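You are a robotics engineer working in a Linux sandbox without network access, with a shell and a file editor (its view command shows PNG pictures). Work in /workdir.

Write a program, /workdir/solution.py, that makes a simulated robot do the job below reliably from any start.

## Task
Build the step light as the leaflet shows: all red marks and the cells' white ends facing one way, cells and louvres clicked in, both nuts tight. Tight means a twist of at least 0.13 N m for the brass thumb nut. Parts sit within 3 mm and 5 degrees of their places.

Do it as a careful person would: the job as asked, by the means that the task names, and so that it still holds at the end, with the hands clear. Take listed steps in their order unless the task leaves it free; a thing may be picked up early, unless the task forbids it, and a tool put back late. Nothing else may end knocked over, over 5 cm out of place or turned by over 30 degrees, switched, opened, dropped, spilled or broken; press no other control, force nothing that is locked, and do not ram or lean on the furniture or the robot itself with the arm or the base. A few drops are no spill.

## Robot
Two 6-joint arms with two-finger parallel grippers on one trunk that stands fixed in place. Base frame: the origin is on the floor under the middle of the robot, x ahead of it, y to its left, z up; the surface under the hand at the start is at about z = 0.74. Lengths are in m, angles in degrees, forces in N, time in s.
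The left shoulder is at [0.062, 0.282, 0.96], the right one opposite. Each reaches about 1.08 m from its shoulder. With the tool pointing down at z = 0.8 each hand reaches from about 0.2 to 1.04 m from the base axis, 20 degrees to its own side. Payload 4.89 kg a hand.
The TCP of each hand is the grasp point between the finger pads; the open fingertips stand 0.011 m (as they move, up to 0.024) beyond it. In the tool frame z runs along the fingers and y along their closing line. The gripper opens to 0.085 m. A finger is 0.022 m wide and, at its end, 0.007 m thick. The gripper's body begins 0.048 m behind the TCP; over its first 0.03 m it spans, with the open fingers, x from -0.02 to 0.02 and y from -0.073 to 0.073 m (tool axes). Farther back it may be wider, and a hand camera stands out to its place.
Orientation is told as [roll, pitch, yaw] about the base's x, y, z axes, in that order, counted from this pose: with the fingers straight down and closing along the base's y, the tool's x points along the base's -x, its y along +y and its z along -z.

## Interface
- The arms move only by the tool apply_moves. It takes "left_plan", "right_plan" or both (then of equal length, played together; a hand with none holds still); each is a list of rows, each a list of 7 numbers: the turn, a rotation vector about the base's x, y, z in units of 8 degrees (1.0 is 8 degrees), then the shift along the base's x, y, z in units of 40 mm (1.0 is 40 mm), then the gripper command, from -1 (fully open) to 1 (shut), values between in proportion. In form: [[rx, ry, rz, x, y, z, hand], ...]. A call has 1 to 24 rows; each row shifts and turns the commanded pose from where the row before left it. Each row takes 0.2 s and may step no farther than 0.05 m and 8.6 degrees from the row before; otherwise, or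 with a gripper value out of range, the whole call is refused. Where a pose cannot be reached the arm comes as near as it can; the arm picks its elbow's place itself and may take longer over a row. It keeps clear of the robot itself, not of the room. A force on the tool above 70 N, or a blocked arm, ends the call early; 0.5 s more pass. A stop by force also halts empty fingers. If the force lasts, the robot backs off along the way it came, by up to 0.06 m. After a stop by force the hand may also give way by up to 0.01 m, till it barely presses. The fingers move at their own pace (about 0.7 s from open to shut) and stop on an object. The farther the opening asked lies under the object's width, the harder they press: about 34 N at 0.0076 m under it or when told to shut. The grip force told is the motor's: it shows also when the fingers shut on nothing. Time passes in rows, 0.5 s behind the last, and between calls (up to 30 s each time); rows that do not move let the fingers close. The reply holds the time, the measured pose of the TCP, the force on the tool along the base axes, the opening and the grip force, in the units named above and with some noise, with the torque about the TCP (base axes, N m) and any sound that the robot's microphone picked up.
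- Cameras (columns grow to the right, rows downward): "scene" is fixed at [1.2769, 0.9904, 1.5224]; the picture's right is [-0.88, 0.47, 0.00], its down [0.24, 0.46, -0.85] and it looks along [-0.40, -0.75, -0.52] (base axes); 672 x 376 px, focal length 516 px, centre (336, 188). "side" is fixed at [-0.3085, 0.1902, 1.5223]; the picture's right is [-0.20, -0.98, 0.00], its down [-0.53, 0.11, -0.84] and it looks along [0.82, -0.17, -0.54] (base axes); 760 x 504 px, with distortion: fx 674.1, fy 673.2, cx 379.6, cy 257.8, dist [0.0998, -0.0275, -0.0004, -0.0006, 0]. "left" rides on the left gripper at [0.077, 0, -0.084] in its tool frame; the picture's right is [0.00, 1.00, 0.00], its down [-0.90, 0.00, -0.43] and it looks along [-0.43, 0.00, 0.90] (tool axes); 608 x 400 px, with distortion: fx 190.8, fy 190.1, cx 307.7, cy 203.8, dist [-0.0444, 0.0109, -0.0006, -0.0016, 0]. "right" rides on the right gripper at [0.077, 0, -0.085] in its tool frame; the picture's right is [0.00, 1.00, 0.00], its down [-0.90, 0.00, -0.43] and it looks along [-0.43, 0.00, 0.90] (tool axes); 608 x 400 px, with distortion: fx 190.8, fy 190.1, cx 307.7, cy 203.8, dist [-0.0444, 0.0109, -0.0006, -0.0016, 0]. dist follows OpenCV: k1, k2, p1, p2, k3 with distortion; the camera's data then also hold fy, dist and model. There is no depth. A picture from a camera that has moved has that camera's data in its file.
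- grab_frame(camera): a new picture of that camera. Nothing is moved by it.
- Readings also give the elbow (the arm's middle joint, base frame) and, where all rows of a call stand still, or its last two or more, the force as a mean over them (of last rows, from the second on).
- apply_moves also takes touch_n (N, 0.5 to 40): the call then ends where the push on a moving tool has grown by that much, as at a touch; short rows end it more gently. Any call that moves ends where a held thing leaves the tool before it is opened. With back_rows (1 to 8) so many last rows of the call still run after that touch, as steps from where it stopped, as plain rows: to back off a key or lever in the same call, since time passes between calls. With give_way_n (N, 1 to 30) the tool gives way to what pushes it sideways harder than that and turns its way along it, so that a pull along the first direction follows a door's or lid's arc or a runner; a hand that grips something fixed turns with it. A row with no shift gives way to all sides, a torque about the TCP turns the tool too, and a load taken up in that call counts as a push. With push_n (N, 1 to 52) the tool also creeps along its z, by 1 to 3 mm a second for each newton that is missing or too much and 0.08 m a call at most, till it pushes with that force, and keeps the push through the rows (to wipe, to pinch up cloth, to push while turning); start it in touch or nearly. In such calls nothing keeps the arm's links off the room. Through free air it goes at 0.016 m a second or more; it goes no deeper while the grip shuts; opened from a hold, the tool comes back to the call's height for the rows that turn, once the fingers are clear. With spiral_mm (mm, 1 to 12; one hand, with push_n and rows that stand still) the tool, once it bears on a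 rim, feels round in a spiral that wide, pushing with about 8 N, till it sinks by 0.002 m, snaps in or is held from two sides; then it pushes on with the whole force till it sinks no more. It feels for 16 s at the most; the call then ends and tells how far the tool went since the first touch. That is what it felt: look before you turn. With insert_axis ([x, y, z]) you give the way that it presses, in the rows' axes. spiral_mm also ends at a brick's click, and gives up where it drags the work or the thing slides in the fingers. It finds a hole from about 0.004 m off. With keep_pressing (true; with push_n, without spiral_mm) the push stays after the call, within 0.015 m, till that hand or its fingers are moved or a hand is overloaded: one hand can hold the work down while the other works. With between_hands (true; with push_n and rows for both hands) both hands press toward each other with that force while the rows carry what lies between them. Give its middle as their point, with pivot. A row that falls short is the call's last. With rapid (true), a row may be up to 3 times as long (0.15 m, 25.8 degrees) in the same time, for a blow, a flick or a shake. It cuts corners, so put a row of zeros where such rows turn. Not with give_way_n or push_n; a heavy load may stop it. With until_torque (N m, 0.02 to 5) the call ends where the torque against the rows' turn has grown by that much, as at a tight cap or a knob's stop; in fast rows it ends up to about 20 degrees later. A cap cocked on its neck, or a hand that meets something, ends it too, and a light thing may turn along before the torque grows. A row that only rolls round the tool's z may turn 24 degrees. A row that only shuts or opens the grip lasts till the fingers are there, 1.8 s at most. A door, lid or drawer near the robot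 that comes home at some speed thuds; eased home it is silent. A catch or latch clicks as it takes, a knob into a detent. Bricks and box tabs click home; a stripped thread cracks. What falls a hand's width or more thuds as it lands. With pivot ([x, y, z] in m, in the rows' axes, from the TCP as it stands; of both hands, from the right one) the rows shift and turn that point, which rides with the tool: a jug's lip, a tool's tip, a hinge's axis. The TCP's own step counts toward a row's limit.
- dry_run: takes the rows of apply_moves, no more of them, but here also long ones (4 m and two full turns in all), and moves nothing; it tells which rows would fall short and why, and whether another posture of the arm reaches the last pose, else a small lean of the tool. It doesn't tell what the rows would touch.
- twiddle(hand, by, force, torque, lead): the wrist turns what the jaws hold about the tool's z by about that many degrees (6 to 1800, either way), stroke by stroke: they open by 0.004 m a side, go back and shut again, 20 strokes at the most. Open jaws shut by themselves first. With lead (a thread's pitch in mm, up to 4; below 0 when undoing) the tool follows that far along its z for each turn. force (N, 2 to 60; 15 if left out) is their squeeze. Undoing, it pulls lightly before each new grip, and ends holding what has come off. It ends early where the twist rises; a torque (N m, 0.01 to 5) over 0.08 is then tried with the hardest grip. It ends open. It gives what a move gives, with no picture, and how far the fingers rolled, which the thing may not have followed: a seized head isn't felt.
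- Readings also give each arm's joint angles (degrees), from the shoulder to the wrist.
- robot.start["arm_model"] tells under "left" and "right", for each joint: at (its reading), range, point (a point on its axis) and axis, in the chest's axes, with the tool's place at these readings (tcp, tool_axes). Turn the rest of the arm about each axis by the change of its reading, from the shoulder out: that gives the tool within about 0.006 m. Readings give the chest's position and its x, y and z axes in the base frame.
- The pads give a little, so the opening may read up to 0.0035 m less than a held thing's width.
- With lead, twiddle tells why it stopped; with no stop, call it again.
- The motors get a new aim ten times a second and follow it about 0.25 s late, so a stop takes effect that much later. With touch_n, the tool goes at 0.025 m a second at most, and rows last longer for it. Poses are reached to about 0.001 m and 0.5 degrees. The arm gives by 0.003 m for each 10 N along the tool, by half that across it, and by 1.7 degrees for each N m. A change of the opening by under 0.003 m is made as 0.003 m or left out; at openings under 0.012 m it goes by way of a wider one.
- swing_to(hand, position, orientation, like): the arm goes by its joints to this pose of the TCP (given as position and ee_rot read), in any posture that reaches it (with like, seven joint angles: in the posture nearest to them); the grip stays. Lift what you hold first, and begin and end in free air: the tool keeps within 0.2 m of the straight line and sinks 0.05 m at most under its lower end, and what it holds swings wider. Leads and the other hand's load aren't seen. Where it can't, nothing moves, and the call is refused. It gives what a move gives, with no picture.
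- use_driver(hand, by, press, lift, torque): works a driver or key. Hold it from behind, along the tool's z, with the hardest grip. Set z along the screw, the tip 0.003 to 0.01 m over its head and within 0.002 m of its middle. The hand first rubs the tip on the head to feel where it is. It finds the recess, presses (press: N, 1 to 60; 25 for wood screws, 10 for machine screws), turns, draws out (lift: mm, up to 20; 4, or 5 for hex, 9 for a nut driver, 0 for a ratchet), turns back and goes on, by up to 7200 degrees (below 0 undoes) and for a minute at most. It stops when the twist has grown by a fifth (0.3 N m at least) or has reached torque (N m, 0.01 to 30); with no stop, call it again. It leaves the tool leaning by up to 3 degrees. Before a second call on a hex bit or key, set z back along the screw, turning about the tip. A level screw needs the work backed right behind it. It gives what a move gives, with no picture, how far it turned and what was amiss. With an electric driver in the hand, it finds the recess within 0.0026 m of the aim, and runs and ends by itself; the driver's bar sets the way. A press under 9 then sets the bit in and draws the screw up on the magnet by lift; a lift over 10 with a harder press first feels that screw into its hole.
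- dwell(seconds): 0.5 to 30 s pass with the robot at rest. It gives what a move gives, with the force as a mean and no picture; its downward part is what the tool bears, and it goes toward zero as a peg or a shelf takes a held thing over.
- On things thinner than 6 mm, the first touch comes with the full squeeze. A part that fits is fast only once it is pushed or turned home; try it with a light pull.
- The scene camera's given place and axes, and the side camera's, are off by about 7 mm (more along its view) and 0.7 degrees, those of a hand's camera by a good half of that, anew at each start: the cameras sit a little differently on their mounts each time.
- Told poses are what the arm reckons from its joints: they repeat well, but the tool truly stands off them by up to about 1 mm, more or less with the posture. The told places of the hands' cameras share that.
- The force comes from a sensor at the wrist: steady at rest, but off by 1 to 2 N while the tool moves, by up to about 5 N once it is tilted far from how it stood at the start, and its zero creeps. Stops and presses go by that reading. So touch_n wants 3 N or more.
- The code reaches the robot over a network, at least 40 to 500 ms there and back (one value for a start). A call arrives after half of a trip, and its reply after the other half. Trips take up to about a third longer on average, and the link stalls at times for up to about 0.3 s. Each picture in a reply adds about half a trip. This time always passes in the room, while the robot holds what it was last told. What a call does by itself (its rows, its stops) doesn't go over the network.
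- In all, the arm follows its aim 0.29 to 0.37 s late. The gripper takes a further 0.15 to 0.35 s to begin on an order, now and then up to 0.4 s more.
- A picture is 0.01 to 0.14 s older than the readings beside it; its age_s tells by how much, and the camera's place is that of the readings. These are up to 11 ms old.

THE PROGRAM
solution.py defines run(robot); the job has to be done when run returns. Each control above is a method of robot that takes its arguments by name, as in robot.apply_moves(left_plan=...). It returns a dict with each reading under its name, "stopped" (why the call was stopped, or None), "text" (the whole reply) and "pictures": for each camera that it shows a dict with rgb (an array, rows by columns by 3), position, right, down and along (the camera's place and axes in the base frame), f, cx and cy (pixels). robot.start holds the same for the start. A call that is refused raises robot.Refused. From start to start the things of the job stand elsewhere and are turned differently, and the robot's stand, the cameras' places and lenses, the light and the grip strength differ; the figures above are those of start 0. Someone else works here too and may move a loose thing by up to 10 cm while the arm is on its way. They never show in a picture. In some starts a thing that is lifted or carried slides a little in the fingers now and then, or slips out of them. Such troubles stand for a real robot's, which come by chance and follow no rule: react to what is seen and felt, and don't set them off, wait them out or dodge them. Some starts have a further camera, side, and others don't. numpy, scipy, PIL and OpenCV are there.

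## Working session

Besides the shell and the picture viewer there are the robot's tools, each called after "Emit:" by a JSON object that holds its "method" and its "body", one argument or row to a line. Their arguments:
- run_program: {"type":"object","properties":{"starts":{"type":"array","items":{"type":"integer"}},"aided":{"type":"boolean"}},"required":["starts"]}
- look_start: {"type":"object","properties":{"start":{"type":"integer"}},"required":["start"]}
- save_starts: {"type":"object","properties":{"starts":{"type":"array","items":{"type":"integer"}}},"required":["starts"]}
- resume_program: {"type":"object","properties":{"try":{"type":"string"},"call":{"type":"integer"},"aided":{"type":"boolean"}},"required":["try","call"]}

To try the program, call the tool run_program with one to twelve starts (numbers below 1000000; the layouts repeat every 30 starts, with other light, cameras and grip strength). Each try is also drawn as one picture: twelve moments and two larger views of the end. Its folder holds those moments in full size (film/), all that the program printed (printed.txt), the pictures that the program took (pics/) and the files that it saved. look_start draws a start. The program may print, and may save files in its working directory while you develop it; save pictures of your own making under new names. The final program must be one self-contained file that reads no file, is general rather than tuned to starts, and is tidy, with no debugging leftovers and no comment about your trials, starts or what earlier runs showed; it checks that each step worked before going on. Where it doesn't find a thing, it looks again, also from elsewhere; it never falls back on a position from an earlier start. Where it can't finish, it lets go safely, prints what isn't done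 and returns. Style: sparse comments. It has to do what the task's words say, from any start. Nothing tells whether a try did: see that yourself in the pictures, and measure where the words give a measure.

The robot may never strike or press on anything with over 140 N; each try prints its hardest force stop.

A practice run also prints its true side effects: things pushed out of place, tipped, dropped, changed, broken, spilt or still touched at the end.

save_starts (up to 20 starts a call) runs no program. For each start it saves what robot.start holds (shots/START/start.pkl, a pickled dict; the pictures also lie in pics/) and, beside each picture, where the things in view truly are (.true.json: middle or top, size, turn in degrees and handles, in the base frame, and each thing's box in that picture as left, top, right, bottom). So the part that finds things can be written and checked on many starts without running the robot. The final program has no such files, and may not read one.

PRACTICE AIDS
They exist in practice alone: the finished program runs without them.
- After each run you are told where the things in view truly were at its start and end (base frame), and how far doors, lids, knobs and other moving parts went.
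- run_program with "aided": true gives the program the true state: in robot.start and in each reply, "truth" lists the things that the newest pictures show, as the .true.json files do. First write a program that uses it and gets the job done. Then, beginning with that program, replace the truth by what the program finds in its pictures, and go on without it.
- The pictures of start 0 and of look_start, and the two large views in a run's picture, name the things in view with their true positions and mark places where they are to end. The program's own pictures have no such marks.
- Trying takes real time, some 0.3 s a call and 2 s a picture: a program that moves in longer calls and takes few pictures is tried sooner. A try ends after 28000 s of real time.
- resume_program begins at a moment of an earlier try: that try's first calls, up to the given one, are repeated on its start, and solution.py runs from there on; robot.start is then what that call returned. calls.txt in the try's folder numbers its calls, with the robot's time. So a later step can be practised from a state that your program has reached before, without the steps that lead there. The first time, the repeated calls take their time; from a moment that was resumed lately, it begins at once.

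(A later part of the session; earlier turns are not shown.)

Emit:
{"method": "run_program", "body": {
  "starts": [1,2,3,4,5,6,7,8,9,10,11,12]
}}

```text
start 1: the program ran to its end; ended at 26 s after 20 calls; force stops 0; side effects: none; picture: runs/007_start1/film.png
truly, at the start (base frame, m): step light housing middle [0.742, 0.17, 0.769], turned 79.0 degrees; green lamp board middle [0.888, 0.455, 0.751], turned -172.0 degrees; white reflector middle [0.898, 0.384, 0.755], turned -172.0 degrees; blue lens middle [0.907, 0.312, 0.753], turned -172.0 degrees; step light cover middle [0.85, 0.032, 0.757], turned -155.0 degrees; green cell middle [0.546, 0.025, 0.753], turned -142.0 degrees; green cell middle [0.572, -0.008, 0.753], turned -142.0 degrees; green cell middle [0.598, -0.041, 0.753], turned -142.0 degrees; brass thumb nut middle [0.57, 0.1, 0.746], turned 21.0 degrees; brass thumb nut middle [0.443, -0.06, 0.746], turned -137.0 degrees; black louvre middle [0.645, -0.061, 0.745], turned -44.0 degrees; black louvre middle [0.573, -0.177, 0.745], turned 70.0 degrees; black louvre middle [0.469, -0.093, 0.745], turned 128.0 degrees; black louvre middle [0.838, -0.124, 0.745], turned -35.0 degrees; cell rest middle [0.572, -0.007, 0.746], turned -142.0 degrees; parts rest middle [0.898, 0.384, 0.745], turned -172.0 degrees
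truly, at the end (base frame, m): step light housing middle [0.742, 0.17, 0.769], turned 79.0 degrees; green lamp board middle [0.888, 0.455, 0.751], turned -172.0 degrees; white reflector middle [0.898, 0.384, 0.755], turned -172.0 degrees; blue lens middle [0.907, 0.312, 0.753], turned -172.0 degrees; step light cover middle [0.85, 0.032, 0.757], turned -155.0 degrees; green cell middle [0.546, 0.025, 0.753], turned -142.0 degrees; green cell middle [0.572, -0.008, 0.753], turned -142.0 degrees; green cell middle [0.598, -0.041, 0.753], turned -142.0 degrees; brass thumb nut middle [0.57, 0.1, 0.746], turned 21.0 degrees; brass thumb nut middle [0.443, -0.06, 0.746], turned -137.0 degrees; black louvre middle [0.645, -0.061, 0.745], turned -44.0 degrees; black louvre middle [0.573, -0.177, 0.745], turned 70.0 degrees; black louvre middle [0.469, -0.093, 0.745], turned 128.0 degrees; black louvre middle [0.838, -0.124, 0.745], turned -35.0 degrees
left [-0.3  0.2  0.   0.   0.   0. ] None [510.8   6.8  -6.8] [6.8, -0.6, 0.0, 102.8, 102.2, 90.0, 6.8]
left [-0.4 -0.5 -0.2  0.   0.   0. ] None [684.8   4.7  -4.7] [4.7, 28.4, 0.0, 66.2, 94.7, 90.0, 4.7]
left [-0.2 -0.1 -0.5  0.1  0.  -0. ] None [713.1   4.2  -4.4] [4.4, 36.5, 0.0, 58.5, 110.0, 91.2, 4.3]
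[ 339.  470. 1100.] [-38.5, -34.6, 0.0, 119.9, 85.4, 89.8, -38.6]
right [-0.1  0.4  0.3  0.   0.   0. ] None [510.8  -6.8   6.8] [6.8, -0.5, 0.0, 102.7, 102.1, 90.0, 6.9]
right [ 0.  -0.1  0.3  0.   0.   0. ] None [684.8  -4.7   4.7] [4.7, 28.4, 0.0, 66.1, 94.6, 90.0, 4.7]
right [-0.4 -0.3  0.3  0.1 -0.  -0.1] None [713.1  -4.2   4.4] [4.4, 36.3, 0.0, 58.7, 110.0, 91.1, 4.3]
[ 339. -470. 1100.] [-38.4, -34.5, 0.0, 119.9, 85.3, 89.9, -38.7]

start 2: the program ran to its end; ended at 27 s after 20 calls; force stops 0; side effects: none; picture: runs/007_start2/film.png
truly, at the start (base frame, m): step light housing middle [0.705, 0.201, 0.769], turned -147.0 degrees; green lamp board middle [1.002, 0.31, 0.751], turned -160.0 degrees; white reflector middle [1.026, 0.242, 0.755], turned -160.0 degrees; blue lens middle [1.05, 0.175, 0.753], turned -160.0 degrees; step light cover middle [0.854, -0.007, 0.757], turned 25.0 degrees; green cell middle [0.587, -0.002, 0.753], turned -101.0 degrees; green cell middle [0.629, -0.01, 0.753], turned -101.0 degrees; green cell middle [0.67, -0.018, 0.753], turned -101.0 degrees; brass thumb nut middle [0.785, -0.176, 0.746], turned -149.0 degrees; brass thumb nut middle [0.519, -0.031, 0.746], turned -132.0 degrees; black louvre middle [0.379, 0.006, 0.745], turned 61.0 degrees; black louvre middle [0.74, 0.113, 0.745], turned -56.0 degrees; black louvre middle [0.527, -0.108, 0.745], turned 30.0 degrees; black louvre middle [0.709, -0.139, 0.745], turned -156.0 degrees; cell rest middle [0.628, -0.01, 0.746], turned -101.0 degrees
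truly, at the end (base frame, m): step light housing middle [0.705, 0.201, 0.769], turned -147.0 degrees; green lamp board middle [1.002, 0.31, 0.751], turned -160.0 degrees; white reflector middle [1.026, 0.242, 0.755], turned -160.0 degrees; blue lens middle [1.05, 0.175, 0.753], turned -160.0 degrees; step light cover middle [0.854, -0.007, 0.757], turned 25.0 degrees; green cell middle [0.587, -0.002, 0.753], turned -101.0 degrees; green cell middle [0.629, -0.01, 0.753], turned -101.0 degrees; green cell middle [0.67, -0.018, 0.753], turned -101.0 degrees; brass thumb nut middle [0.785, -0.176, 0.746], turned -149.0 degrees; brass thumb nut middle [0.519, -0.031, 0.746], turned -132.0 degrees; black louvre middle [0.379, 0.006, 0.745], turned 61.0 degrees; black louvre middle [0.74, 0.113, 0.745], turned -56.0 degrees; black louvre middle [0.527, -0.108, 0.745], turned 30.0 degrees; black louvre middle [0.709, -0.139, 0.745], turned -156.0 degrees
left [-0.2  0.6  0.1  0.   0.   0.1] None [510.8   6.8  -6.8] [6.8, -0.6, 0.0, 102.8, 102.3, 90.0, 6.9]
left [-0.4  0.3  0.2  0.   0.   0.1] None [684.8   4.7  -4.7] [4.7, 28.4, 0.0, 66.2, 94.7, 90.0, 4.7]
left [0.8 0.5 0.2 0.  0.  0.1] None [713.1   4.2  -4.4] [4.3, 36.5, 0.0, 58.3, 109.8, 91.1, 4.3]
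[ 340.  470. 1100.] [-38.4, -34.6, 0.0, 119.9, 85.5, 89.9, -38.4]
right [-0.1  0.1  0.1  0.   0.   0. ] None [510.7  -6.8   6.8] [6.8, -0.5, 0.0, 102.7, 102.2, 90.0, 6.8]
right [-0.2 -0.5  0.2  0.   0.   0. ] None [684.7  -4.7   4.7] [4.6, 28.4, 0.0, 66.3, 94.7, 90.0, 4.6]
right [-0.3  0.1  0.1 -0.2  0.1  0. ] None [713.   -4.2   4.4] [4.5, 36.5, 0.0, 58.4, 109.8, 91.4, 4.3]
[ 340. -470. 1099.] [-38.4, -34.5, 0.0, 120.0, 85.5, 89.8, -38.6]

start 3: the program ran to its end; ended at 34 s after 20 calls; force stops 0; side effects: none; picture: runs/007_start3/film.png
truly, at the start (base frame, m): step light housing middle [0.686, 0.151, 0.769], turned -43.0 degrees; green lamp board middle [0.906, 0.312, 0.751], turned -130.0 degrees; white reflector middle [0.962, 0.266, 0.755], turned -130.0 degrees; blue lens middle [1.017, 0.22, 0.753], turned -130.0 degrees; step light cover middle [0.807, -0.005, 0.757], turned -123.0 degrees; green cell middle [0.594, 0.053, 0.753], turned -111.0 degrees; green cell middle [0.633, 0.038, 0.753], turned -111.0 degrees; green cell middle [0.672, 0.023, 0.753], turned -111.0 degrees; brass thumb nut middle [0.512, 0.089, 0.746], turned 84.0 degrees; brass thumb nut middle [0.584, -0.122, 0.746], turned -89.0 degrees; black louvre middle [0.853, 0.158, 0.745], turned -134.0 degrees; black louvre middle [0.554, -0.224, 0.745], turned 177.0 degrees; black louvre middle [0.913, -0.055, 0.745], turned 8.0 degrees; black louvre middle [0.715, -0.268, 0.745], turned -53.0 degrees; cell rest middle [0.632, 0.038, 0.746], turned -111.0 degrees; step light leaflet middle [0.999, -0.207, 0.873], turned -137.0 degrees
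truly, at the end (base frame, m): step light housing middle [0.686, 0.151, 0.769], turned -43.0 degrees; green lamp board middle [0.906, 0.312, 0.751], turned -130.0 degrees; white reflector middle [0.962, 0.266, 0.755], turned -130.0 degrees; blue lens middle [1.017, 0.22, 0.753], turned -130.0 degrees; step light cover middle [0.807, -0.005, 0.757], turned -123.0 degrees; green cell middle [0.594, 0.053, 0.753], turned -111.0 degrees; green cell middle [0.633, 0.038, 0.753], turned -111.0 degrees; green cell middle [0.672, 0.023, 0.753], turned -111.0 degrees; brass thumb nut middle [0.512, 0.089, 0.746], turned 84.0 degrees; brass thumb nut middle [0.584, -0.122, 0.746], turned -89.0 degrees; black louvre middle [0.853, 0.158, 0.745], turned -134.0 degrees; black louvre middle [0.554, -0.224, 0.745], turned 177.0 degrees; black louvre middle [0.913, -0.055, 0.745], turned 8.0 degrees; black louvre middle [0.715, -0.268, 0.745], turned -53.0 degrees
left [-0.1 -0.2  0.  -0.2  0.   0. ] None [510.8   6.8  -6.8] [6.7, -0.6, 0.0, 102.8, 102.3, 89.8, 6.8]
left [ 0.2 -0.1 -0.2 -0.2 -0.1 -0. ] None [684.8   4.7  -4.7] [4.6, 28.4, 0.0, 66.3, 94.8, 89.8, 4.7]
left [-0.1  0.   0.2  0.2  0.1 -0. ] None [713.1   4.2  -4.4] [4.4, 36.5, 0.0, 58.4, 109.8, 91.3, 4.3]
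[ 339.  469. 1100.] [-38.3, -34.7, 0.0, 120.1, 85.6, 89.9, -38.4]
right [ 0.7 -0.5 -0.6  0.   0.1  0. ] None [510.7  -6.8   6.8] [6.8, -0.4, 0.0, 102.7, 102.2, 90.0, 6.8]
right [-0.2 -0.4 -0.1  0.   0.   0. ] None [684.7  -4.7   4.7] [4.6, 28.4, 0.0, 66.2, 94.6, 90.0, 4.7]
right [-0.2 -0.5 -0.4 -0.2  0.   0. ] None [713.   -4.2   4.4] [4.4, 36.5, 0.0, 58.5, 109.9, 91.4, 4.3]
[ 340. -470. 1099.] [-38.4, -34.5, 0.0, 120.0, 85.5, 89.8, -38.6]

start 4: the program ran to its end; ended at 27 s after 20 calls; force stops 0; side effects: none; picture: runs/007_start4/film.png
truly, at the start (base frame, m): step light housing middle [0.717, 0.14, 0.769], turned 143.0 degrees; green lamp board middle [0.871, 0.298, 0.751], turned -144.0 degrees; white reflector middle [0.913, 0.239, 0.755], turned -144.0 degrees; blue lens middle [0.955, 0.181, 0.753], turned -144.0 degrees; step light cover middle [0.884, -0.109, 0.757], turned -129.0 degrees; green cell middle [0.618, 0.049, 0.753], turned -119.0 degrees; green cell middle [0.655, 0.029, 0.753], turned -119.0 degrees; green cell middle [0.692, 0.009, 0.753], turned -119.0 degrees; brass thumb nut middle [0.73, -0.044, 0.746], turned 175.0 degrees; brass thumb nut middle [0.578, -0.208, 0.746], turned -164.0 degrees; black louvre middle [0.652, -0.293, 0.745], turned -84.0 degrees; black louvre middle [0.628, -0.136, 0.745], turned -119.0 degrees; black louvre middle [0.783, -0.005, 0.745], turned 143.0 degrees; black louvre middle [0.743, -0.192, 0.745], turned 24.0 degrees; parts rest middle [0.913, 0.239, 0.745], turned -144.0 degrees; cell rest middle [0.654, 0.03, 0.746], turned -119.0 degrees
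truly, at the end (base frame, m): step light housing middle [0.717, 0.14, 0.769], turned 143.0 degrees; green lamp board middle [0.871, 0.298, 0.751], turned -144.0 degrees; white reflector middle [0.913, 0.239, 0.755], turned -144.0 degrees; blue lens middle [0.955, 0.181, 0.753], turned -144.0 degrees; step light cover middle [0.884, -0.109, 0.757], turned -129.0 degrees; green cell middle [0.618, 0.049, 0.753], turned -119.0 degrees; green cell middle [0.655, 0.029, 0.753], turned -119.0 degrees; green cell middle [0.692, 0.009, 0.753], turned -119.0 degrees; brass thumb nut middle [0.73, -0.044, 0.746], turned 175.0 degrees; brass thumb nut middle [0.578, -0.208, 0.746], turned -164.0 degrees; black louvre middle [0.652, -0.293, 0.745], turned -84.0 degrees; black louvre middle [0.628, -0.136, 0.745], turned -119.0 degrees; black louvre middle [0.783, -0.005, 0.745], turned 143.0 degrees; black louvre middle [0.743, -0.192, 0.745], turned 24.0 degrees
left [-0.1 -0.4  0.1  0.   0.   0. ] None [510.7   6.8  -6.8] [6.9, -0.5, 0.0, 102.7, 102.2, 90.0, 6.9]
left [-0.1  0.   0.1  0.   0.   0. ] None [684.7   4.7  -4.7] [4.7, 28.4, 0.0, 66.2, 94.7, 90.0, 4.7]
left [ 0.4 -0.3 -0.4  0.   0.   0.1] None [713.    4.2  -4.4] [4.4, 36.5, 0.0, 58.4, 109.9, 91.1, 4.3]
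[ 340.  470. 1100.] [-38.3, -34.5, 0.0, 120.0, 85.6, 89.8, -38.4]
right [-0.3  0.   0.1  0.1 -0.1  0. ] None [510.7  -6.8   6.8] [6.8, -0.6, 0.0, 102.8, 102.3, 89.9, 6.8]
right [-0.6 -0.7 -0.1  0.1 -0.1  0. ] None [684.7  -4.7   4.7] [4.6, 28.3, 0.0, 66.4, 94.8, 89.9, 4.6]
right [-0.6  0.2  0.2  0.1  0.2 -0. ] None [713.   -4.2   4.4] [4.4, 36.5, 0.0, 58.4, 109.7, 91.0, 4.2]
[ 339. -470. 1099.] [-38.6, -34.7, 0.0, 120.1, 85.6, 89.7, -38.8]

start 5: the program ran to its end; ended at 28 s after 20 calls; force stops 0; side effects: none; picture: runs/007_start5/film.png
truly, at the start (base frame, m): step light housing middle [0.66, 0.134, 0.769], turned -171.0 degrees; green lamp board middle [0.946, 0.289, 0.751], turned -140.0 degrees; white reflector middle [0.992, 0.234, 0.755], turned -140.0 degrees; blue lens middle [1.038, 0.178, 0.753], turned -140.0 degrees; step light cover middle [0.798, -0.046, 0.757], turned -79.0 degrees; green cell middle [0.598, -0.042, 0.753], turned -158.0 degrees; green cell middle [0.614, -0.081, 0.753], turned -158.0 degrees; green cell middle [0.629, -0.12, 0.753], turned -158.0 degrees; brass thumb nut middle [0.699, -0.139, 0.746], turned 39.0 degrees; brass thumb nut middle [0.529, -0.172, 0.746], turned 59.0 degrees; black louvre middle [0.484, 0.114, 0.745], turned -149.0 degrees; black louvre middle [0.775, -0.234, 0.745], turned 154.0 degrees; black louvre middle [0.673, -0.2, 0.745], turned 150.0 degrees; black louvre middle [0.596, -0.312, 0.745], turned -152.0 degrees; cell rest middle [0.613, -0.08, 0.746], turned -158.0 degrees
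truly, at the end (base frame, m): step light housing middle [0.66, 0.134, 0.769], turned -171.0 degrees; green lamp board middle [0.946, 0.289, 0.751], turned -140.0 degrees; white reflector middle [0.992, 0.234, 0.755], turned -140.0 degrees; blue lens middle [1.038, 0.178, 0.753], turned -140.0 degrees; step light cover middle [0.798, -0.046, 0.757], turned -79.0 degrees; green cell middle [0.598, -0.042, 0.753], turned -158.0 degrees; green cell middle [0.614, -0.081, 0.753], turned -158.0 degrees; green cell middle [0.629, -0.12, 0.753], turned -158.0 degrees; brass thumb nut middle [0.699, -0.139, 0.746], turned 39.0 degrees; brass thumb nut middle [0.529, -0.172, 0.746], turned 59.0 degrees; black louvre middle [0.484, 0.114, 0.745], turned -149.0 degrees; black louvre middle [0.775, -0.234, 0.745], turned 154.0 degrees; black louvre middle [0.673, -0.2, 0.745], turned 150.0 degrees; black louvre middle [0.596, -0.312, 0.745], turned -152.0 degrees
left [-0.3  0.5 -0.1  0.  -0.1  0. ] None [510.8   6.8  -6.8] [6.8, -0.6, 0.0, 102.8, 102.3, 90.0, 6.8]
left [-0.2  0.2 -0.1  0.  -0.1  0. ] None [684.8   4.7  -4.7] [4.7, 28.4, 0.0, 66.4, 94.8, 90.0, 4.6]
left [ 0.4  0.2 -0.3  0.1  0.1 -0. ] None [713.1   4.2  -4.4] [4.4, 36.6, 0.0, 58.3, 109.7, 91.2, 4.2]
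[ 339.  470. 1100.] [-38.2, -34.6, 0.0, 120.0, 85.6, 90.0, -38.4]
right [ 0.2  0.1 -0.1 -0.1  0.1  0.1] None [510.8  -6.8   6.8] [6.8, -0.4, 0.0, 102.6, 102.1, 90.0, 6.8]
right [-0.4 -0.5  0.  -0.1  0.1  0.1] None [684.8  -4.7   4.7] [4.7, 28.4, 0.0, 66.2, 94.5, 90.1, 4.6]
right [ 0.   0.4  0.1  0.  -0.1  0. ] None [713.1  -4.2   4.4] [4.4, 36.4, 0.0, 58.6, 110.0, 91.1, 4.2]
[ 340. -469. 1100.] [-38.4, -34.7, 0.0, 120.0, 85.5, 89.7, -38.6]

start 6: the program ran to its end; ended at 32 s after 20 calls; force stops 0; side effects: none; picture: runs/007_start6/film.png
truly, at the start (base frame, m): step light housing middle [0.855, 0.009, 0.769], turned -23.0 degrees; green lamp board middle [0.904, 0.324, 0.751], turned -166.0 degrees; white reflector middle [0.921, 0.255, 0.755], turned -166.0 degrees; blue lens middle [0.939, 0.185, 0.753], turned -166.0 degrees; step light cover middle [0.611, 0.056, 0.757], turned -133.0 degrees; green cell middle [0.686, -0.132, 0.753], turned -159.0 degrees; green cell middle [0.702, -0.171, 0.753], turned -159.0 degrees; green cell middle [0.717, -0.21, 0.753], turned -159.0 degrees; brass thumb nut middle [0.58, -0.076, 0.746], turned -67.0 degrees; brass thumb nut middle [0.64, -0.041, 0.746], turned -24.0 degrees; black louvre middle [0.81, -0.097, 0.745], turned -134.0 degrees; black louvre middle [0.562, -0.265, 0.745], turned 49.0 degrees; black louvre middle [0.446, -0.084, 0.745], turned -37.0 degrees; black louvre middle [0.647, -0.252, 0.745], turned -138.0 degrees; cell rest middle [0.701, -0.17, 0.746], turned -159.0 degrees; parts rest middle [0.921, 0.255, 0.745], turned -166.0 degrees
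truly, at the end (base frame, m): step light housing middle [0.855, 0.009, 0.769], turned -23.0 degrees; green lamp board middle [0.904, 0.324, 0.751], turned -166.0 degrees; white reflector middle [0.921, 0.255, 0.755], turned -166.0 degrees; blue lens middle [0.939, 0.185, 0.753], turned -166.0 degrees; step light cover middle [0.611, 0.056, 0.757], turned -133.0 degrees; green cell middle [0.686, -0.132, 0.753], turned -159.0 degrees; green cell middle [0.702, -0.171, 0.753], turned -159.0 degrees; green cell middle [0.717, -0.21, 0.753], turned -159.0 degrees; brass thumb nut middle [0.58, -0.076, 0.746], turned -67.0 degrees; brass thumb nut middle [0.64, -0.041, 0.746], turned -24.0 degrees; black louvre middle [0.81, -0.097, 0.745], turned -134.0 degrees; black louvre middle [0.562, -0.265, 0.745], turned 49.0 degrees; black louvre middle [0.446, -0.084, 0.745], turned -37.0 degrees; black louvre middle [0.647, -0.252, 0.745], turned -138.0 degrees
left [ 0.   0.3 -0.2  0.  -0.1  0.3] None [510.8   6.8  -6.8] [6.8, -0.5, 0.0, 102.8, 102.3, 90.0, 7.1]
left [-0.2  0.   0.6  0.  -0.1  0.2] None [684.8   4.7  -4.7] [4.7, 28.4, 0.0, 66.2, 94.7, 90.0, 4.9]
left [-0.4  0.1  0.1 -0.1  0.  -0.1] None [713.1   4.2  -4.4] [4.3, 36.4, 0.0, 58.6, 110.0, 90.9, 4.1]
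[ 340.  469. 1100.] [-38.3, -34.5, 0.0, 119.9, 85.4, 89.9, -38.5]
right [ 0.1  0.1 -1.   0.  -0.1  0. ] None [510.7  -6.8   6.8] [6.8, -0.5, 0.0, 102.9, 102.5, 90.0, 6.8]
right [-0.3 -0.4  0.   0.  -0.1  0. ] None [684.7  -4.7   4.7] [4.7, 28.3, 0.0, 66.4, 94.8, 90.0, 4.6]
right [-1.  -0.3 -0.7  0.   0.1  0. ] None [713.   -4.2   4.4] [4.4, 36.4, 0.0, 58.7, 109.9, 91.2, 4.2]
[ 339. -470. 1099.] [-38.5, -34.6, 0.0, 120.0, 85.5, 89.8, -38.6]

start 7: the program ran to its end; ended at 28 s after 20 calls; force stops 0; side effects: none; picture: runs/007_start7/film.png
truly, at the start (base frame, m): step light housing middle [0.733, 0.181, 0.769], turned -133.0 degrees; green lamp board middle [0.919, 0.239, 0.751], turned -133.0 degrees; white reflector middle [0.971, 0.19, 0.755], turned -133.0 degrees; blue lens middle [1.023, 0.141, 0.753], turned -133.0 degrees; step light cover middle [0.89, -0.088, 0.757], turned -141.0 degrees; green cell middle [0.601, -0.061, 0.753], turned -120.0 degrees; green cell middle [0.638, -0.082, 0.753], turned -120.0 degrees; green cell middle [0.674, -0.103, 0.753], turned -120.0 degrees; brass thumb nut middle [0.771, -0.032, 0.746], turned 52.0 degrees; brass thumb nut middle [0.768, -0.222, 0.746], turned -47.0 degrees; black louvre middle [0.586, -0.228, 0.745], turned -136.0 degrees; black louvre middle [0.515, -0.108, 0.745], turned 6.0 degrees; black louvre middle [0.714, -0.269, 0.745], turned 117.0 degrees; black louvre middle [0.56, 0.017, 0.745], turned -103.0 degrees; cell rest middle [0.637, -0.082, 0.746], turned -120.0 degrees
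truly, at the end (base frame, m): step light housing middle [0.733, 0.181, 0.769], turned -133.0 degrees; green lamp board middle [0.919, 0.239, 0.751], turned -133.0 degrees; white reflector middle [0.971, 0.19, 0.755], turned -133.0 degrees; blue lens middle [1.023, 0.141, 0.753], turned -133.0 degrees; step light cover middle [0.89, -0.088, 0.757], turned -141.0 degrees; green cell middle [0.601, -0.061, 0.753], turned -120.0 degrees; green cell middle [0.638, -0.082, 0.753], turned -120.0 degrees; green cell middle [0.674, -0.103, 0.753], turned -120.0 degrees; brass thumb nut middle [0.771, -0.032, 0.746], turned 52.0 degrees; brass thumb nut middle [0.768, -0.222, 0.746], turned -47.0 degrees; black louvre middle [0.586, -0.228, 0.745], turned -136.0 degrees; black louvre middle [0.515, -0.108, 0.745], turned 6.0 degrees; black louvre middle [0.714, -0.269, 0.745], turned 117.0 degrees; black louvre middle [0.56, 0.017, 0.745], turned -103.0 degrees
left [ 0.  -0.1 -0.1  0.   0.   0. ] None [510.8   6.8  -6.8] [6.8, -0.5, 0.0, 102.7, 102.2, 90.0, 6.8]
left [0.  0.4 0.1 0.  0.  0. ] None [684.8   4.7  -4.7] [4.6, 28.5, 0.0, 66.2, 94.6, 90.0, 4.7]
left [-0.2  0.7  0.1  0.3 -0.1  0. ] None [713.2   4.2  -4.4] [4.4, 36.4, 0.0, 58.6, 110.1, 91.4, 4.2]
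[ 340.  470. 1100.] [-38.6, -34.7, 0.0, 120.0, 85.4, 89.6, -38.7]
right [-0.2  0.  -0.3  0.   0.   0. ] None [510.8  -6.8   6.8] [6.8, -0.6, 0.0, 102.8, 102.3, 90.0, 6.8]
right [-0.3  0.2 -0.5  0.   0.   0. ] None [684.8  -4.7   4.7] [4.7, 28.4, 0.0, 66.3, 94.7, 90.0, 4.7]
right [-0.2  0.3 -0.4  0.1  0.1 -0. ] None [713.1  -4.2   4.4] [4.4, 36.5, 0.0, 58.4, 109.8, 91.1, 4.3]
[ 340. -470. 1100.] [-38.4, -34.7, 0.0, 120.0, 85.6, 89.8, -38.6]

start 8: the program ran to its end; ended at 28 s after 20 calls; force stops 0; side effects: none; picture: runs/007_start8/film.png
truly, at the start (base frame, m): step light housing middle [0.67, 0.101, 0.769], turned -175.0 degrees; green lamp board middle [0.863, 0.358, 0.751], turned -136.0 degrees; white reflector middle [0.913, 0.306, 0.755], turned -136.0 degrees; blue lens middle [0.963, 0.254, 0.753], turned -136.0 degrees; step light cover middle [0.863, -0.029, 0.757], turned -157.0 degrees; green cell middle [0.627, -0.072, 0.753], turned -139.0 degrees; green cell middle [0.655, -0.104, 0.753], turned -139.0 degrees; green cell middle [0.682, -0.135, 0.753], turned -139.0 degrees; brass thumb nut middle [0.624, -0.355, 0.746], turned -32.0 degrees; brass thumb nut middle [0.526, -0.223, 0.746], turned -49.0 degrees; black louvre middle [0.5, 0.072, 0.745], turned -138.0 degrees; black louvre middle [0.654, -0.233, 0.745], turned -97.0 degrees; black louvre middle [0.79, -0.191, 0.745], turned -131.0 degrees; black louvre middle [0.421, -0.074, 0.745], turned -59.0 degrees; parts rest middle [0.913, 0.306, 0.745], turned -136.0 degrees; cell rest middle [0.654, -0.103, 0.746], turned -139.0 degrees
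truly, at the end (base frame, m): step light housing middle [0.67, 0.101, 0.769], turned -175.0 degrees; green lamp board middle [0.863, 0.358, 0.751], turned -136.0 degrees; white reflector middle [0.913, 0.306, 0.755], turned -136.0 degrees; blue lens middle [0.963, 0.254, 0.753], turned -136.0 degrees; step light cover middle [0.863, -0.029, 0.757], turned -157.0 degrees; green cell middle [0.627, -0.072, 0.753], turned -139.0 degrees; green cell middle [0.655, -0.104, 0.753], turned -139.0 degrees; green cell middle [0.682, -0.135, 0.753], turned -139.0 degrees; brass thumb nut middle [0.624, -0.355, 0.746], turned -32.0 degrees; brass thumb nut middle [0.526, -0.223, 0.746], turned -49.0 degrees; black louvre middle [0.5, 0.072, 0.745], turned -138.0 degrees; black louvre middle [0.654, -0.233, 0.745], turned -97.0 degrees; black louvre middle [0.79, -0.191, 0.745], turned -131.0 degrees; black louvre middle [0.421, -0.074, 0.745], turned -59.0 degrees
left [ 0.3  0.4 -0.2  0.   0.   0. ] None [510.7   6.8  -6.8] [6.8, -0.5, 0.0, 102.7, 102.2, 90.0, 6.8]
left [-0.4  0.1 -0.4  0.   0.   0. ] None [684.7   4.7  -4.7] [4.7, 28.4, 0.0, 66.3, 94.7, 90.0, 4.7]
left [-0.3  0.1  0.2  0.2  0.1 -0. ] None [713.    4.2  -4.4] [4.4, 36.5, 0.0, 58.5, 109.8, 91.3, 4.3]
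[ 339.  470. 1100.] [-38.3, -34.6, 0.0, 120.0, 85.5, 89.9, -38.4]
right [-0.5  0.3 -0.4 -0.  -0.1 -0.1] None [510.7  -6.8   6.8] [6.9, -0.6, 0.0, 102.9, 102.4, 90.0, 6.9]
right [-0.9 -0.1 -0.3 -0.  -0.1 -0.1] None [684.7  -4.7   4.7] [4.7, 28.3, 0.0, 66.5, 94.8, 90.0, 4.7]
right [-0.4  0.  -0.1 -0.   0.  -0.1] None [713.   -4.2   4.4] [4.4, 36.4, 0.0, 58.7, 110.0, 91.1, 4.3]
[ 339. -470. 1099.] [-38.5, -34.6, 0.0, 120.0, 85.4, 89.9, -38.6]

start 9: the program ran to its end; ended at 25 s after 20 calls; force stops 0; side effects: none; picture: runs/007_start9/film.png
truly, at the start (base frame, m): step light housing middle [0.693, 0.179, 0.769], turned -61.0 degrees; green lamp board middle [0.888, 0.379, 0.751], turned -110.0 degrees; white reflector middle [0.955, 0.354, 0.755], turned -110.0 degrees; blue lens middle [1.023, 0.33, 0.753], turned -110.0 degrees; step light cover middle [0.797, -0.007, 0.757], turned -137.0 degrees; green cell middle [0.58, -0.012, 0.753], turned -137.0 degrees; green cell middle [0.609, -0.043, 0.753], turned -137.0 degrees; green cell middle [0.638, -0.073, 0.753], turned -137.0 degrees; brass thumb nut middle [0.593, 0.136, 0.746], turned -129.0 degrees; brass thumb nut middle [0.607, -0.273, 0.746], turned -21.0 degrees; black louvre middle [0.574, -0.204, 0.745], turned -155.0 degrees; black louvre middle [0.708, -0.17, 0.745], turned -82.0 degrees; black louvre middle [0.416, 0.11, 0.745], turned 5.0 degrees; black louvre middle [0.443, -0.036, 0.745], turned 138.0 degrees; cell rest middle [0.608, -0.042, 0.746], turned -137.0 degrees
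truly, at the end (base frame, m): step light housing middle [0.693, 0.179, 0.769], turned -61.0 degrees; green lamp board middle [0.888, 0.379, 0.751], turned -110.0 degrees; white reflector middle [0.955, 0.354, 0.755], turned -110.0 degrees; blue lens middle [1.023, 0.33, 0.753], turned -110.0 degrees; step light cover middle [0.797, -0.007, 0.757], turned -137.0 degrees; green cell middle [0.58, -0.012, 0.753], turned -137.0 degrees; green cell middle [0.609, -0.043, 0.753], turned -137.0 degrees; green cell middle [0.638, -0.073, 0.753], turned -137.0 degrees; brass thumb nut middle [0.593, 0.136, 0.746], turned -129.0 degrees; brass thumb nut middle [0.607, -0.273, 0.746], turned -21.0 degrees; black louvre middle [0.574, -0.204, 0.745], turned -155.0 degrees; black louvre middle [0.708, -0.17, 0.745], turned -82.0 degrees; black louvre middle [0.416, 0.11, 0.745], turned 5.0 degrees; black louvre middle [0.443, -0.036, 0.745], turned 138.0 degrees
left [-0.1  0.5 -0.8  0.   0.   0. ] None [510.8   6.8  -6.8] [6.8, -0.5, 0.0, 102.9, 102.3, 90.0, 6.8]
left [-0.7  0.2 -0.3  0.   0.   0. ] None [684.8   4.7  -4.7] [4.7, 28.3, 0.0, 66.4, 94.7, 90.0, 4.7]
left [-0.3  0.1 -0.3  0.1  0.2 -0. ] None [713.1   4.2  -4.4] [4.4, 36.5, 0.0, 58.4, 109.7, 91.2, 4.3]
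[ 339.  470. 1099.] [-38.4, -34.7, 0.0, 120.0, 85.5, 89.9, -38.6]
right [-0.1  0.4 -0.4  0.   0.   0. ] None [510.7  -6.8   6.8] [6.8, -0.5, 0.0, 102.7, 102.2, 90.0, 6.8]
right [-0.9 -0.3 -0.5  0.   0.   0. ] None [684.7  -4.7   4.7] [4.7, 28.3, 0.0, 66.4, 94.8, 90.0, 4.7]
right [-0.7  0.1  0.3 -0.2  0.1  0. ] None [713.   -4.2   4.4] [4.4, 36.4, 0.0, 58.5, 109.8, 91.3, 4.3]
[ 339. -470. 1099.] [-38.5, -34.7, 0.0, 120.1, 85.6, 89.7, -38.6]

start 10: the program ran to its end; ended at 29 s after 20 calls; force stops 0; side effects: none; picture: runs/007_start10/film.png
truly, at the start (base frame, m): step light housing middle [0.761, 0.251, 0.769], turned -147.0 degrees; green lamp board middle [0.916, 0.109, 0.751], turned -101.0 degrees; white reflector middle [0.986, 0.095, 0.755], turned -101.0 degrees; blue lens middle [1.057, 0.081, 0.753], turned -101.0 degrees; step light cover middle [0.709, 0.051, 0.757], turned 139.0 degrees; green cell middle [0.66, -0.035, 0.753], turned -159.0 degrees; green cell middle [0.675, -0.074, 0.753], turned -159.0 degrees; green cell middle [0.69, -0.114, 0.753], turned -159.0 degrees; brass thumb nut middle [0.435, -0.159, 0.746], turned 164.0 degrees; brass thumb nut middle [0.839, -0.147, 0.746], turned -166.0 degrees; black louvre middle [0.834, -0.064, 0.745], turned 44.0 degrees; black louvre middle [0.575, -0.274, 0.745], turned 64.0 degrees; black louvre middle [0.639, -0.235, 0.745], turned 144.0 degrees; black louvre middle [0.463, 0.052, 0.745], turned -2.0 degrees; cell rest middle [0.675, -0.073, 0.746], turned -159.0 degrees; step light leaflet middle [0.934, -0.279, 0.873], turned -135.0 degrees
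truly, at the end (base frame, m): step light housing middle [0.761, 0.251, 0.769], turned -147.0 degrees; green lamp board middle [0.916, 0.109, 0.751], turned -101.0 degrees; white reflector middle [0.986, 0.095, 0.755], turned -101.0 degrees; blue lens middle [1.057, 0.081, 0.753], turned -101.0 degrees; step light cover middle [0.709, 0.051, 0.757], turned 139.0 degrees; green cell middle [0.66, -0.035, 0.753], turned -159.0 degrees; green cell middle [0.675, -0.074, 0.753], turned -159.0 degrees; green cell middle [0.69, -0.114, 0.753], turned -159.0 degrees; brass thumb nut middle [0.435, -0.159, 0.746], turned 164.0 degrees; brass thumb nut middle [0.839, -0.147, 0.746], turned -166.0 degrees; black louvre middle [0.834, -0.064, 0.745], turned 44.0 degrees; black louvre middle [0.575, -0.274, 0.745], turned 64.0 degrees; black louvre middle [0.639, -0.235, 0.745], turned 144.0 degrees; black louvre middle [0.463, 0.052, 0.745], turned -2.0 degrees
left [0.2 0.  0.2 0.  0.  0. ] None [510.9   6.8  -6.8] [6.8, -0.5, 0.0, 102.7, 102.2, 90.0, 6.8]
left [-0.4 -0.2 -0.2  0.   0.   0. ] None [685.    4.7  -4.7] [4.7, 28.4, 0.0, 66.3, 94.7, 90.0, 4.7]
left [-0.4  0.2  0.1  0.  -0.1  0. ] None [713.3   4.2  -4.4] [4.4, 36.3, 0.0, 58.8, 110.2, 91.2, 4.3]
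[ 340.  470. 1099.] [-38.3, -34.6, 0.0, 120.1, 85.7, 89.9, -38.4]
right [ 0.   0.1 -0.1  0.  -0.1  0. ] None [510.9  -6.8   6.8] [6.8, -0.5, 0.0, 102.8, 102.4, 90.0, 6.8]
right [-0.3  0.7 -0.2  0.  -0.1  0. ] None [685.   -4.7   4.7] [4.7, 28.3, 0.0, 66.4, 94.9, 90.0, 4.7]
right [-0.2 -0.2  0.1  0.  -0.   0. ] None [713.3  -4.2   4.4] [4.4, 36.5, 0.0, 58.5, 109.9, 91.2, 4.2]
[ 339. -470. 1099.] [-38.6, -34.7, 0.0, 120.1, 85.5, 89.6, -38.7]

start 11: the program ran to its end; ended at 29 s after 20 calls; force stops 0; side effects: none; picture: runs/007_start11/film.png
truly, at the start (base frame, m): step light housing middle [0.635, 0.204, 0.769], turned -77.0 degrees; green lamp board middle [0.965, 0.375, 0.751], turned -173.0 degrees; white reflector middle [0.974, 0.303, 0.755], turned -173.0 degrees; blue lens middle [0.983, 0.232, 0.753], turned -173.0 degrees; step light cover middle [0.836, 0.045, 0.757], turned 54.0 degrees; green cell middle [0.623, -0.019, 0.753], turned -125.0 degrees; green cell middle [0.658, -0.044, 0.753], turned -125.0 degrees; green cell middle [0.692, -0.068, 0.753], turned -125.0 degrees; brass thumb nut middle [0.552, -0.072, 0.746], turned 27.0 degrees; brass thumb nut middle [0.483, 0.143, 0.746], turned -49.0 degrees; black louvre middle [0.591, -0.201, 0.745], turned 18.0 degrees; black louvre middle [0.7, -0.317, 0.745], turned -76.0 degrees; black louvre middle [0.723, -0.21, 0.745], turned 68.0 degrees; black louvre middle [0.764, -0.108, 0.745], turned 11.0 degrees; cell rest middle [0.657, -0.043, 0.746], turned -125.0 degrees
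truly, at the end (base frame, m): step light housing middle [0.635, 0.204, 0.769], turned -77.0 degrees; green lamp board middle [0.965, 0.375, 0.751], turned -173.0 degrees; white reflector middle [0.974, 0.303, 0.755], turned -173.0 degrees; blue lens middle [0.983, 0.232, 0.753], turned -173.0 degrees; step light cover middle [0.836, 0.045, 0.757], turned 54.0 degrees; green cell middle [0.623, -0.019, 0.753], turned -125.0 degrees; green cell middle [0.658, -0.044, 0.753], turned -125.0 degrees; green cell middle [0.692, -0.068, 0.753], turned -125.0 degrees; brass thumb nut middle [0.552, -0.072, 0.746], turned 27.0 degrees; brass thumb nut middle [0.483, 0.143, 0.746], turned -49.0 degrees; black louvre middle [0.591, -0.201, 0.745], turned 18.0 degrees; black louvre middle [0.7, -0.317, 0.745], turned -76.0 degrees; black louvre middle [0.723, -0.21, 0.745], turned 68.0 degrees; black louvre middle [0.764, -0.108, 0.745], turned 11.0 degrees
left [ 0.   0.1  0.1  0.  -0.1  0.1] None [510.8   6.8  -6.8] [6.8, -0.6, 0.0, 102.8, 102.3, 90.0, 6.9]
left [-0.5  0.1 -0.2  0.  -0.1  0.1] None [684.8   4.7  -4.7] [4.7, 28.3, 0.0, 66.4, 94.8, 90.0, 4.8]
left [-0.2 -0.2 -0.   0.2  0.2  0.1] None [713.1   4.2  -4.4] [4.4, 36.5, 0.0, 58.3, 109.6, 91.3, 4.4]
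[ 339.  469. 1100.] [-38.5, -34.6, 0.0, 119.9, 85.3, 89.7, -38.4]
right [ 0.1  0.1  0.1 -0.   0.1  0.1] None [510.7  -6.8   6.8] [6.8, -0.4, 0.0, 102.6, 102.1, 90.0, 6.8]
right [-0.3 -0.4 -0.2 -0.   0.1  0.1] None [684.7  -4.7   4.7] [4.6, 28.4, 0.0, 66.2, 94.5, 90.0, 4.6]
right [-0.3  0.3  0.2  0.   0.1  0. ] None [713.   -4.2   4.4] [4.4, 36.5, 0.0, 58.4, 109.8, 91.1, 4.2]
[ 340. -470. 1099.] [-38.4, -34.6, 0.0, 120.1, 85.6, 89.8, -38.6]

start 12: the program ran to its end; ended at 31 s after 20 calls; force stops 0; side effects: none; picture: runs/007_start12/film.png
truly, at the start (base frame, m): step light housing middle [0.684, -0.07, 0.769], turned 133.0 degrees; green lamp board middle [0.911, -0.265, 0.751], turned -160.0 degrees; white reflector middle [0.936, -0.332, 0.755], turned -160.0 degrees; blue lens middle [0.961, -0.4, 0.753], turned -160.0 degrees; step light cover middle [0.68, -0.295, 0.757], turned -180.0 degrees; green cell middle [0.481, -0.251, 0.753], turned 179.0 degrees; green cell middle [0.48, -0.293, 0.753], turned 179.0 degrees; green cell middle [0.479, -0.335, 0.753], turned 179.0 degrees; brass thumb nut middle [0.744, -0.204, 0.746], turned 169.0 degrees; brass thumb nut middle [0.642, -0.384, 0.746], turned 118.0 degrees; black louvre middle [0.404, -0.036, 0.745], turned 114.0 degrees; black louvre middle [0.367, -0.396, 0.745], turned 48.0 degrees; black louvre middle [0.388, -0.19, 0.745], turned 10.0 degrees; black louvre middle [0.518, -0.016, 0.745], turned -161.0 degrees; step light leaflet middle [0.604, -0.563, 0.873], turned 174.0 degrees; cell rest middle [0.48, -0.292, 0.746], turned 179.0 degrees
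truly, at the end (base frame, m): step light housing middle [0.684, -0.07, 0.769], turned 133.0 degrees; green lamp board middle [0.911, -0.265, 0.751], turned -160.0 degrees; white reflector middle [0.936, -0.332, 0.755], turned -160.0 degrees; blue lens middle [0.961, -0.4, 0.753], turned -160.0 degrees; step light cover middle [0.68, -0.295, 0.757], turned -180.0 degrees; green cell middle [0.481, -0.251, 0.753], turned 179.0 degrees; green cell middle [0.48, -0.293, 0.753], turned 179.0 degrees; green cell middle [0.479, -0.335, 0.753], turned 179.0 degrees; brass thumb nut middle [0.744, -0.204, 0.746], turned 169.0 degrees; brass thumb nut middle [0.642, -0.384, 0.746], turned 118.0 degrees; black louvre middle [0.404, -0.036, 0.745], turned 114.0 degrees; black louvre middle [0.367, -0.396, 0.745], turned 48.0 degrees; black louvre middle [0.388, -0.19, 0.745], turned 10.0 degrees; black louvre middle [0.518, -0.016, 0.745], turned -161.0 degrees; step light leaflet middle [0.604, -0.563, 0.873], turned 174.0 degrees; cell rest middle [0.48, -0.292, 0.746], turned 179.0 degrees
left [-0.1 -0.1 -0.1  0.   0.1  0. ] None [510.9   6.8  -6.8] [6.8, -0.5, 0.0, 102.7, 102.2, 90.0, 6.9]
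left [ 0.4 -0.5 -0.2  0.   0.1  0. ] None [684.9   4.7  -4.7] [4.7, 28.5, 0.0, 66.0, 94.5, 90.0, 4.7]
left [-0.1 -0.1 -0.1 -0.1  0.1  0.1] None [713.3   4.2  -4.4] [4.4, 36.5, 0.0, 58.4, 109.7, 91.1, 4.3]
[ 340.  469. 1100.] [-38.3, -34.6, 0.0, 119.9, 85.4, 89.8, -38.4]
right [ 0.1  0.1 -0.4  0.  -0.1  0. ] None [510.7  -6.8   6.8] [6.8, -0.5, 0.0, 102.8, 102.4, 90.0, 6.8]
right [-0.3  0.2  0.1  0.  -0.1  0. ] None [684.7  -4.7   4.7] [4.7, 28.4, 0.0, 66.3, 94.7, 90.0, 4.7]
right [-0.4 -0.1 -0.6  0.1  0.1 -0.1] None [713.   -4.2   4.4] [4.3, 36.5, 0.0, 58.5, 109.8, 91.0, 4.3]
[ 339. -469. 1099.] [-38.3, -34.4, 0.0, 119.9, 85.3, 89.9, -38.5]
```

```bash
cd /workdir; ls runs; cat runs/*_start12/printed.txt
```

```text
003_start0
004_start0
005_start0
006_start0
007_start1
007_start10
007_start11
007_start12
007_start2
007_start3
007_start4
007_start5
007_start6
007_start7
007_start8
007_start9
left [-0.1 -0.1 -0.1  0.   0.1  0. ] None [510.9   6.8  -6.8] [6.8, -0.5, 0.0, 102.7, 102.2, 90.0, 6.9]
left [ 0.4 -0.5 -0.2  0.   0.1  0. ] None [684.9   4.7  -4.7] [4.7, 28.5, 0.0, 66.0, 94.5, 90.0, 4.7]
left [-0.1 -0.1 -0.1 -0.1  0.1  0.1] None [713.3   4.2  -4.4] [4.4, 36.5, 0.0, 58.4, 109.7, 91.1, 4.3]
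[ 340.  469. 1100.] [-38.3, -34.6, 0.0, 119.9, 85.4, 89.8, -38.4]
right [ 0.1  0.1 -0.4  0.  -0.1  0. ] None [510.7  -6.8   6.8] [6.8, -0.5, 0.0, 102.8, 102.4, 90.0, 6.8]
right [-0.3  0.2  0.1  0.  -0.1  0. ] None [684.7  -4.7   4.7] [4.7, 28.4, 0.0, 66.3, 94.7, 90.0, 4.7]
right [-0.4 -0.1 -0.6  0.1  0.1 -0.1] None [713.   -4.2   4.4] [4.3, 36.5, 0.0, 58.5, 109.8, 91.0, 4.3]
[ 339. -469. 1099.] [-38.3, -34.4, 0.0, 119.9, 85.3, 89.9, -38.5]
```

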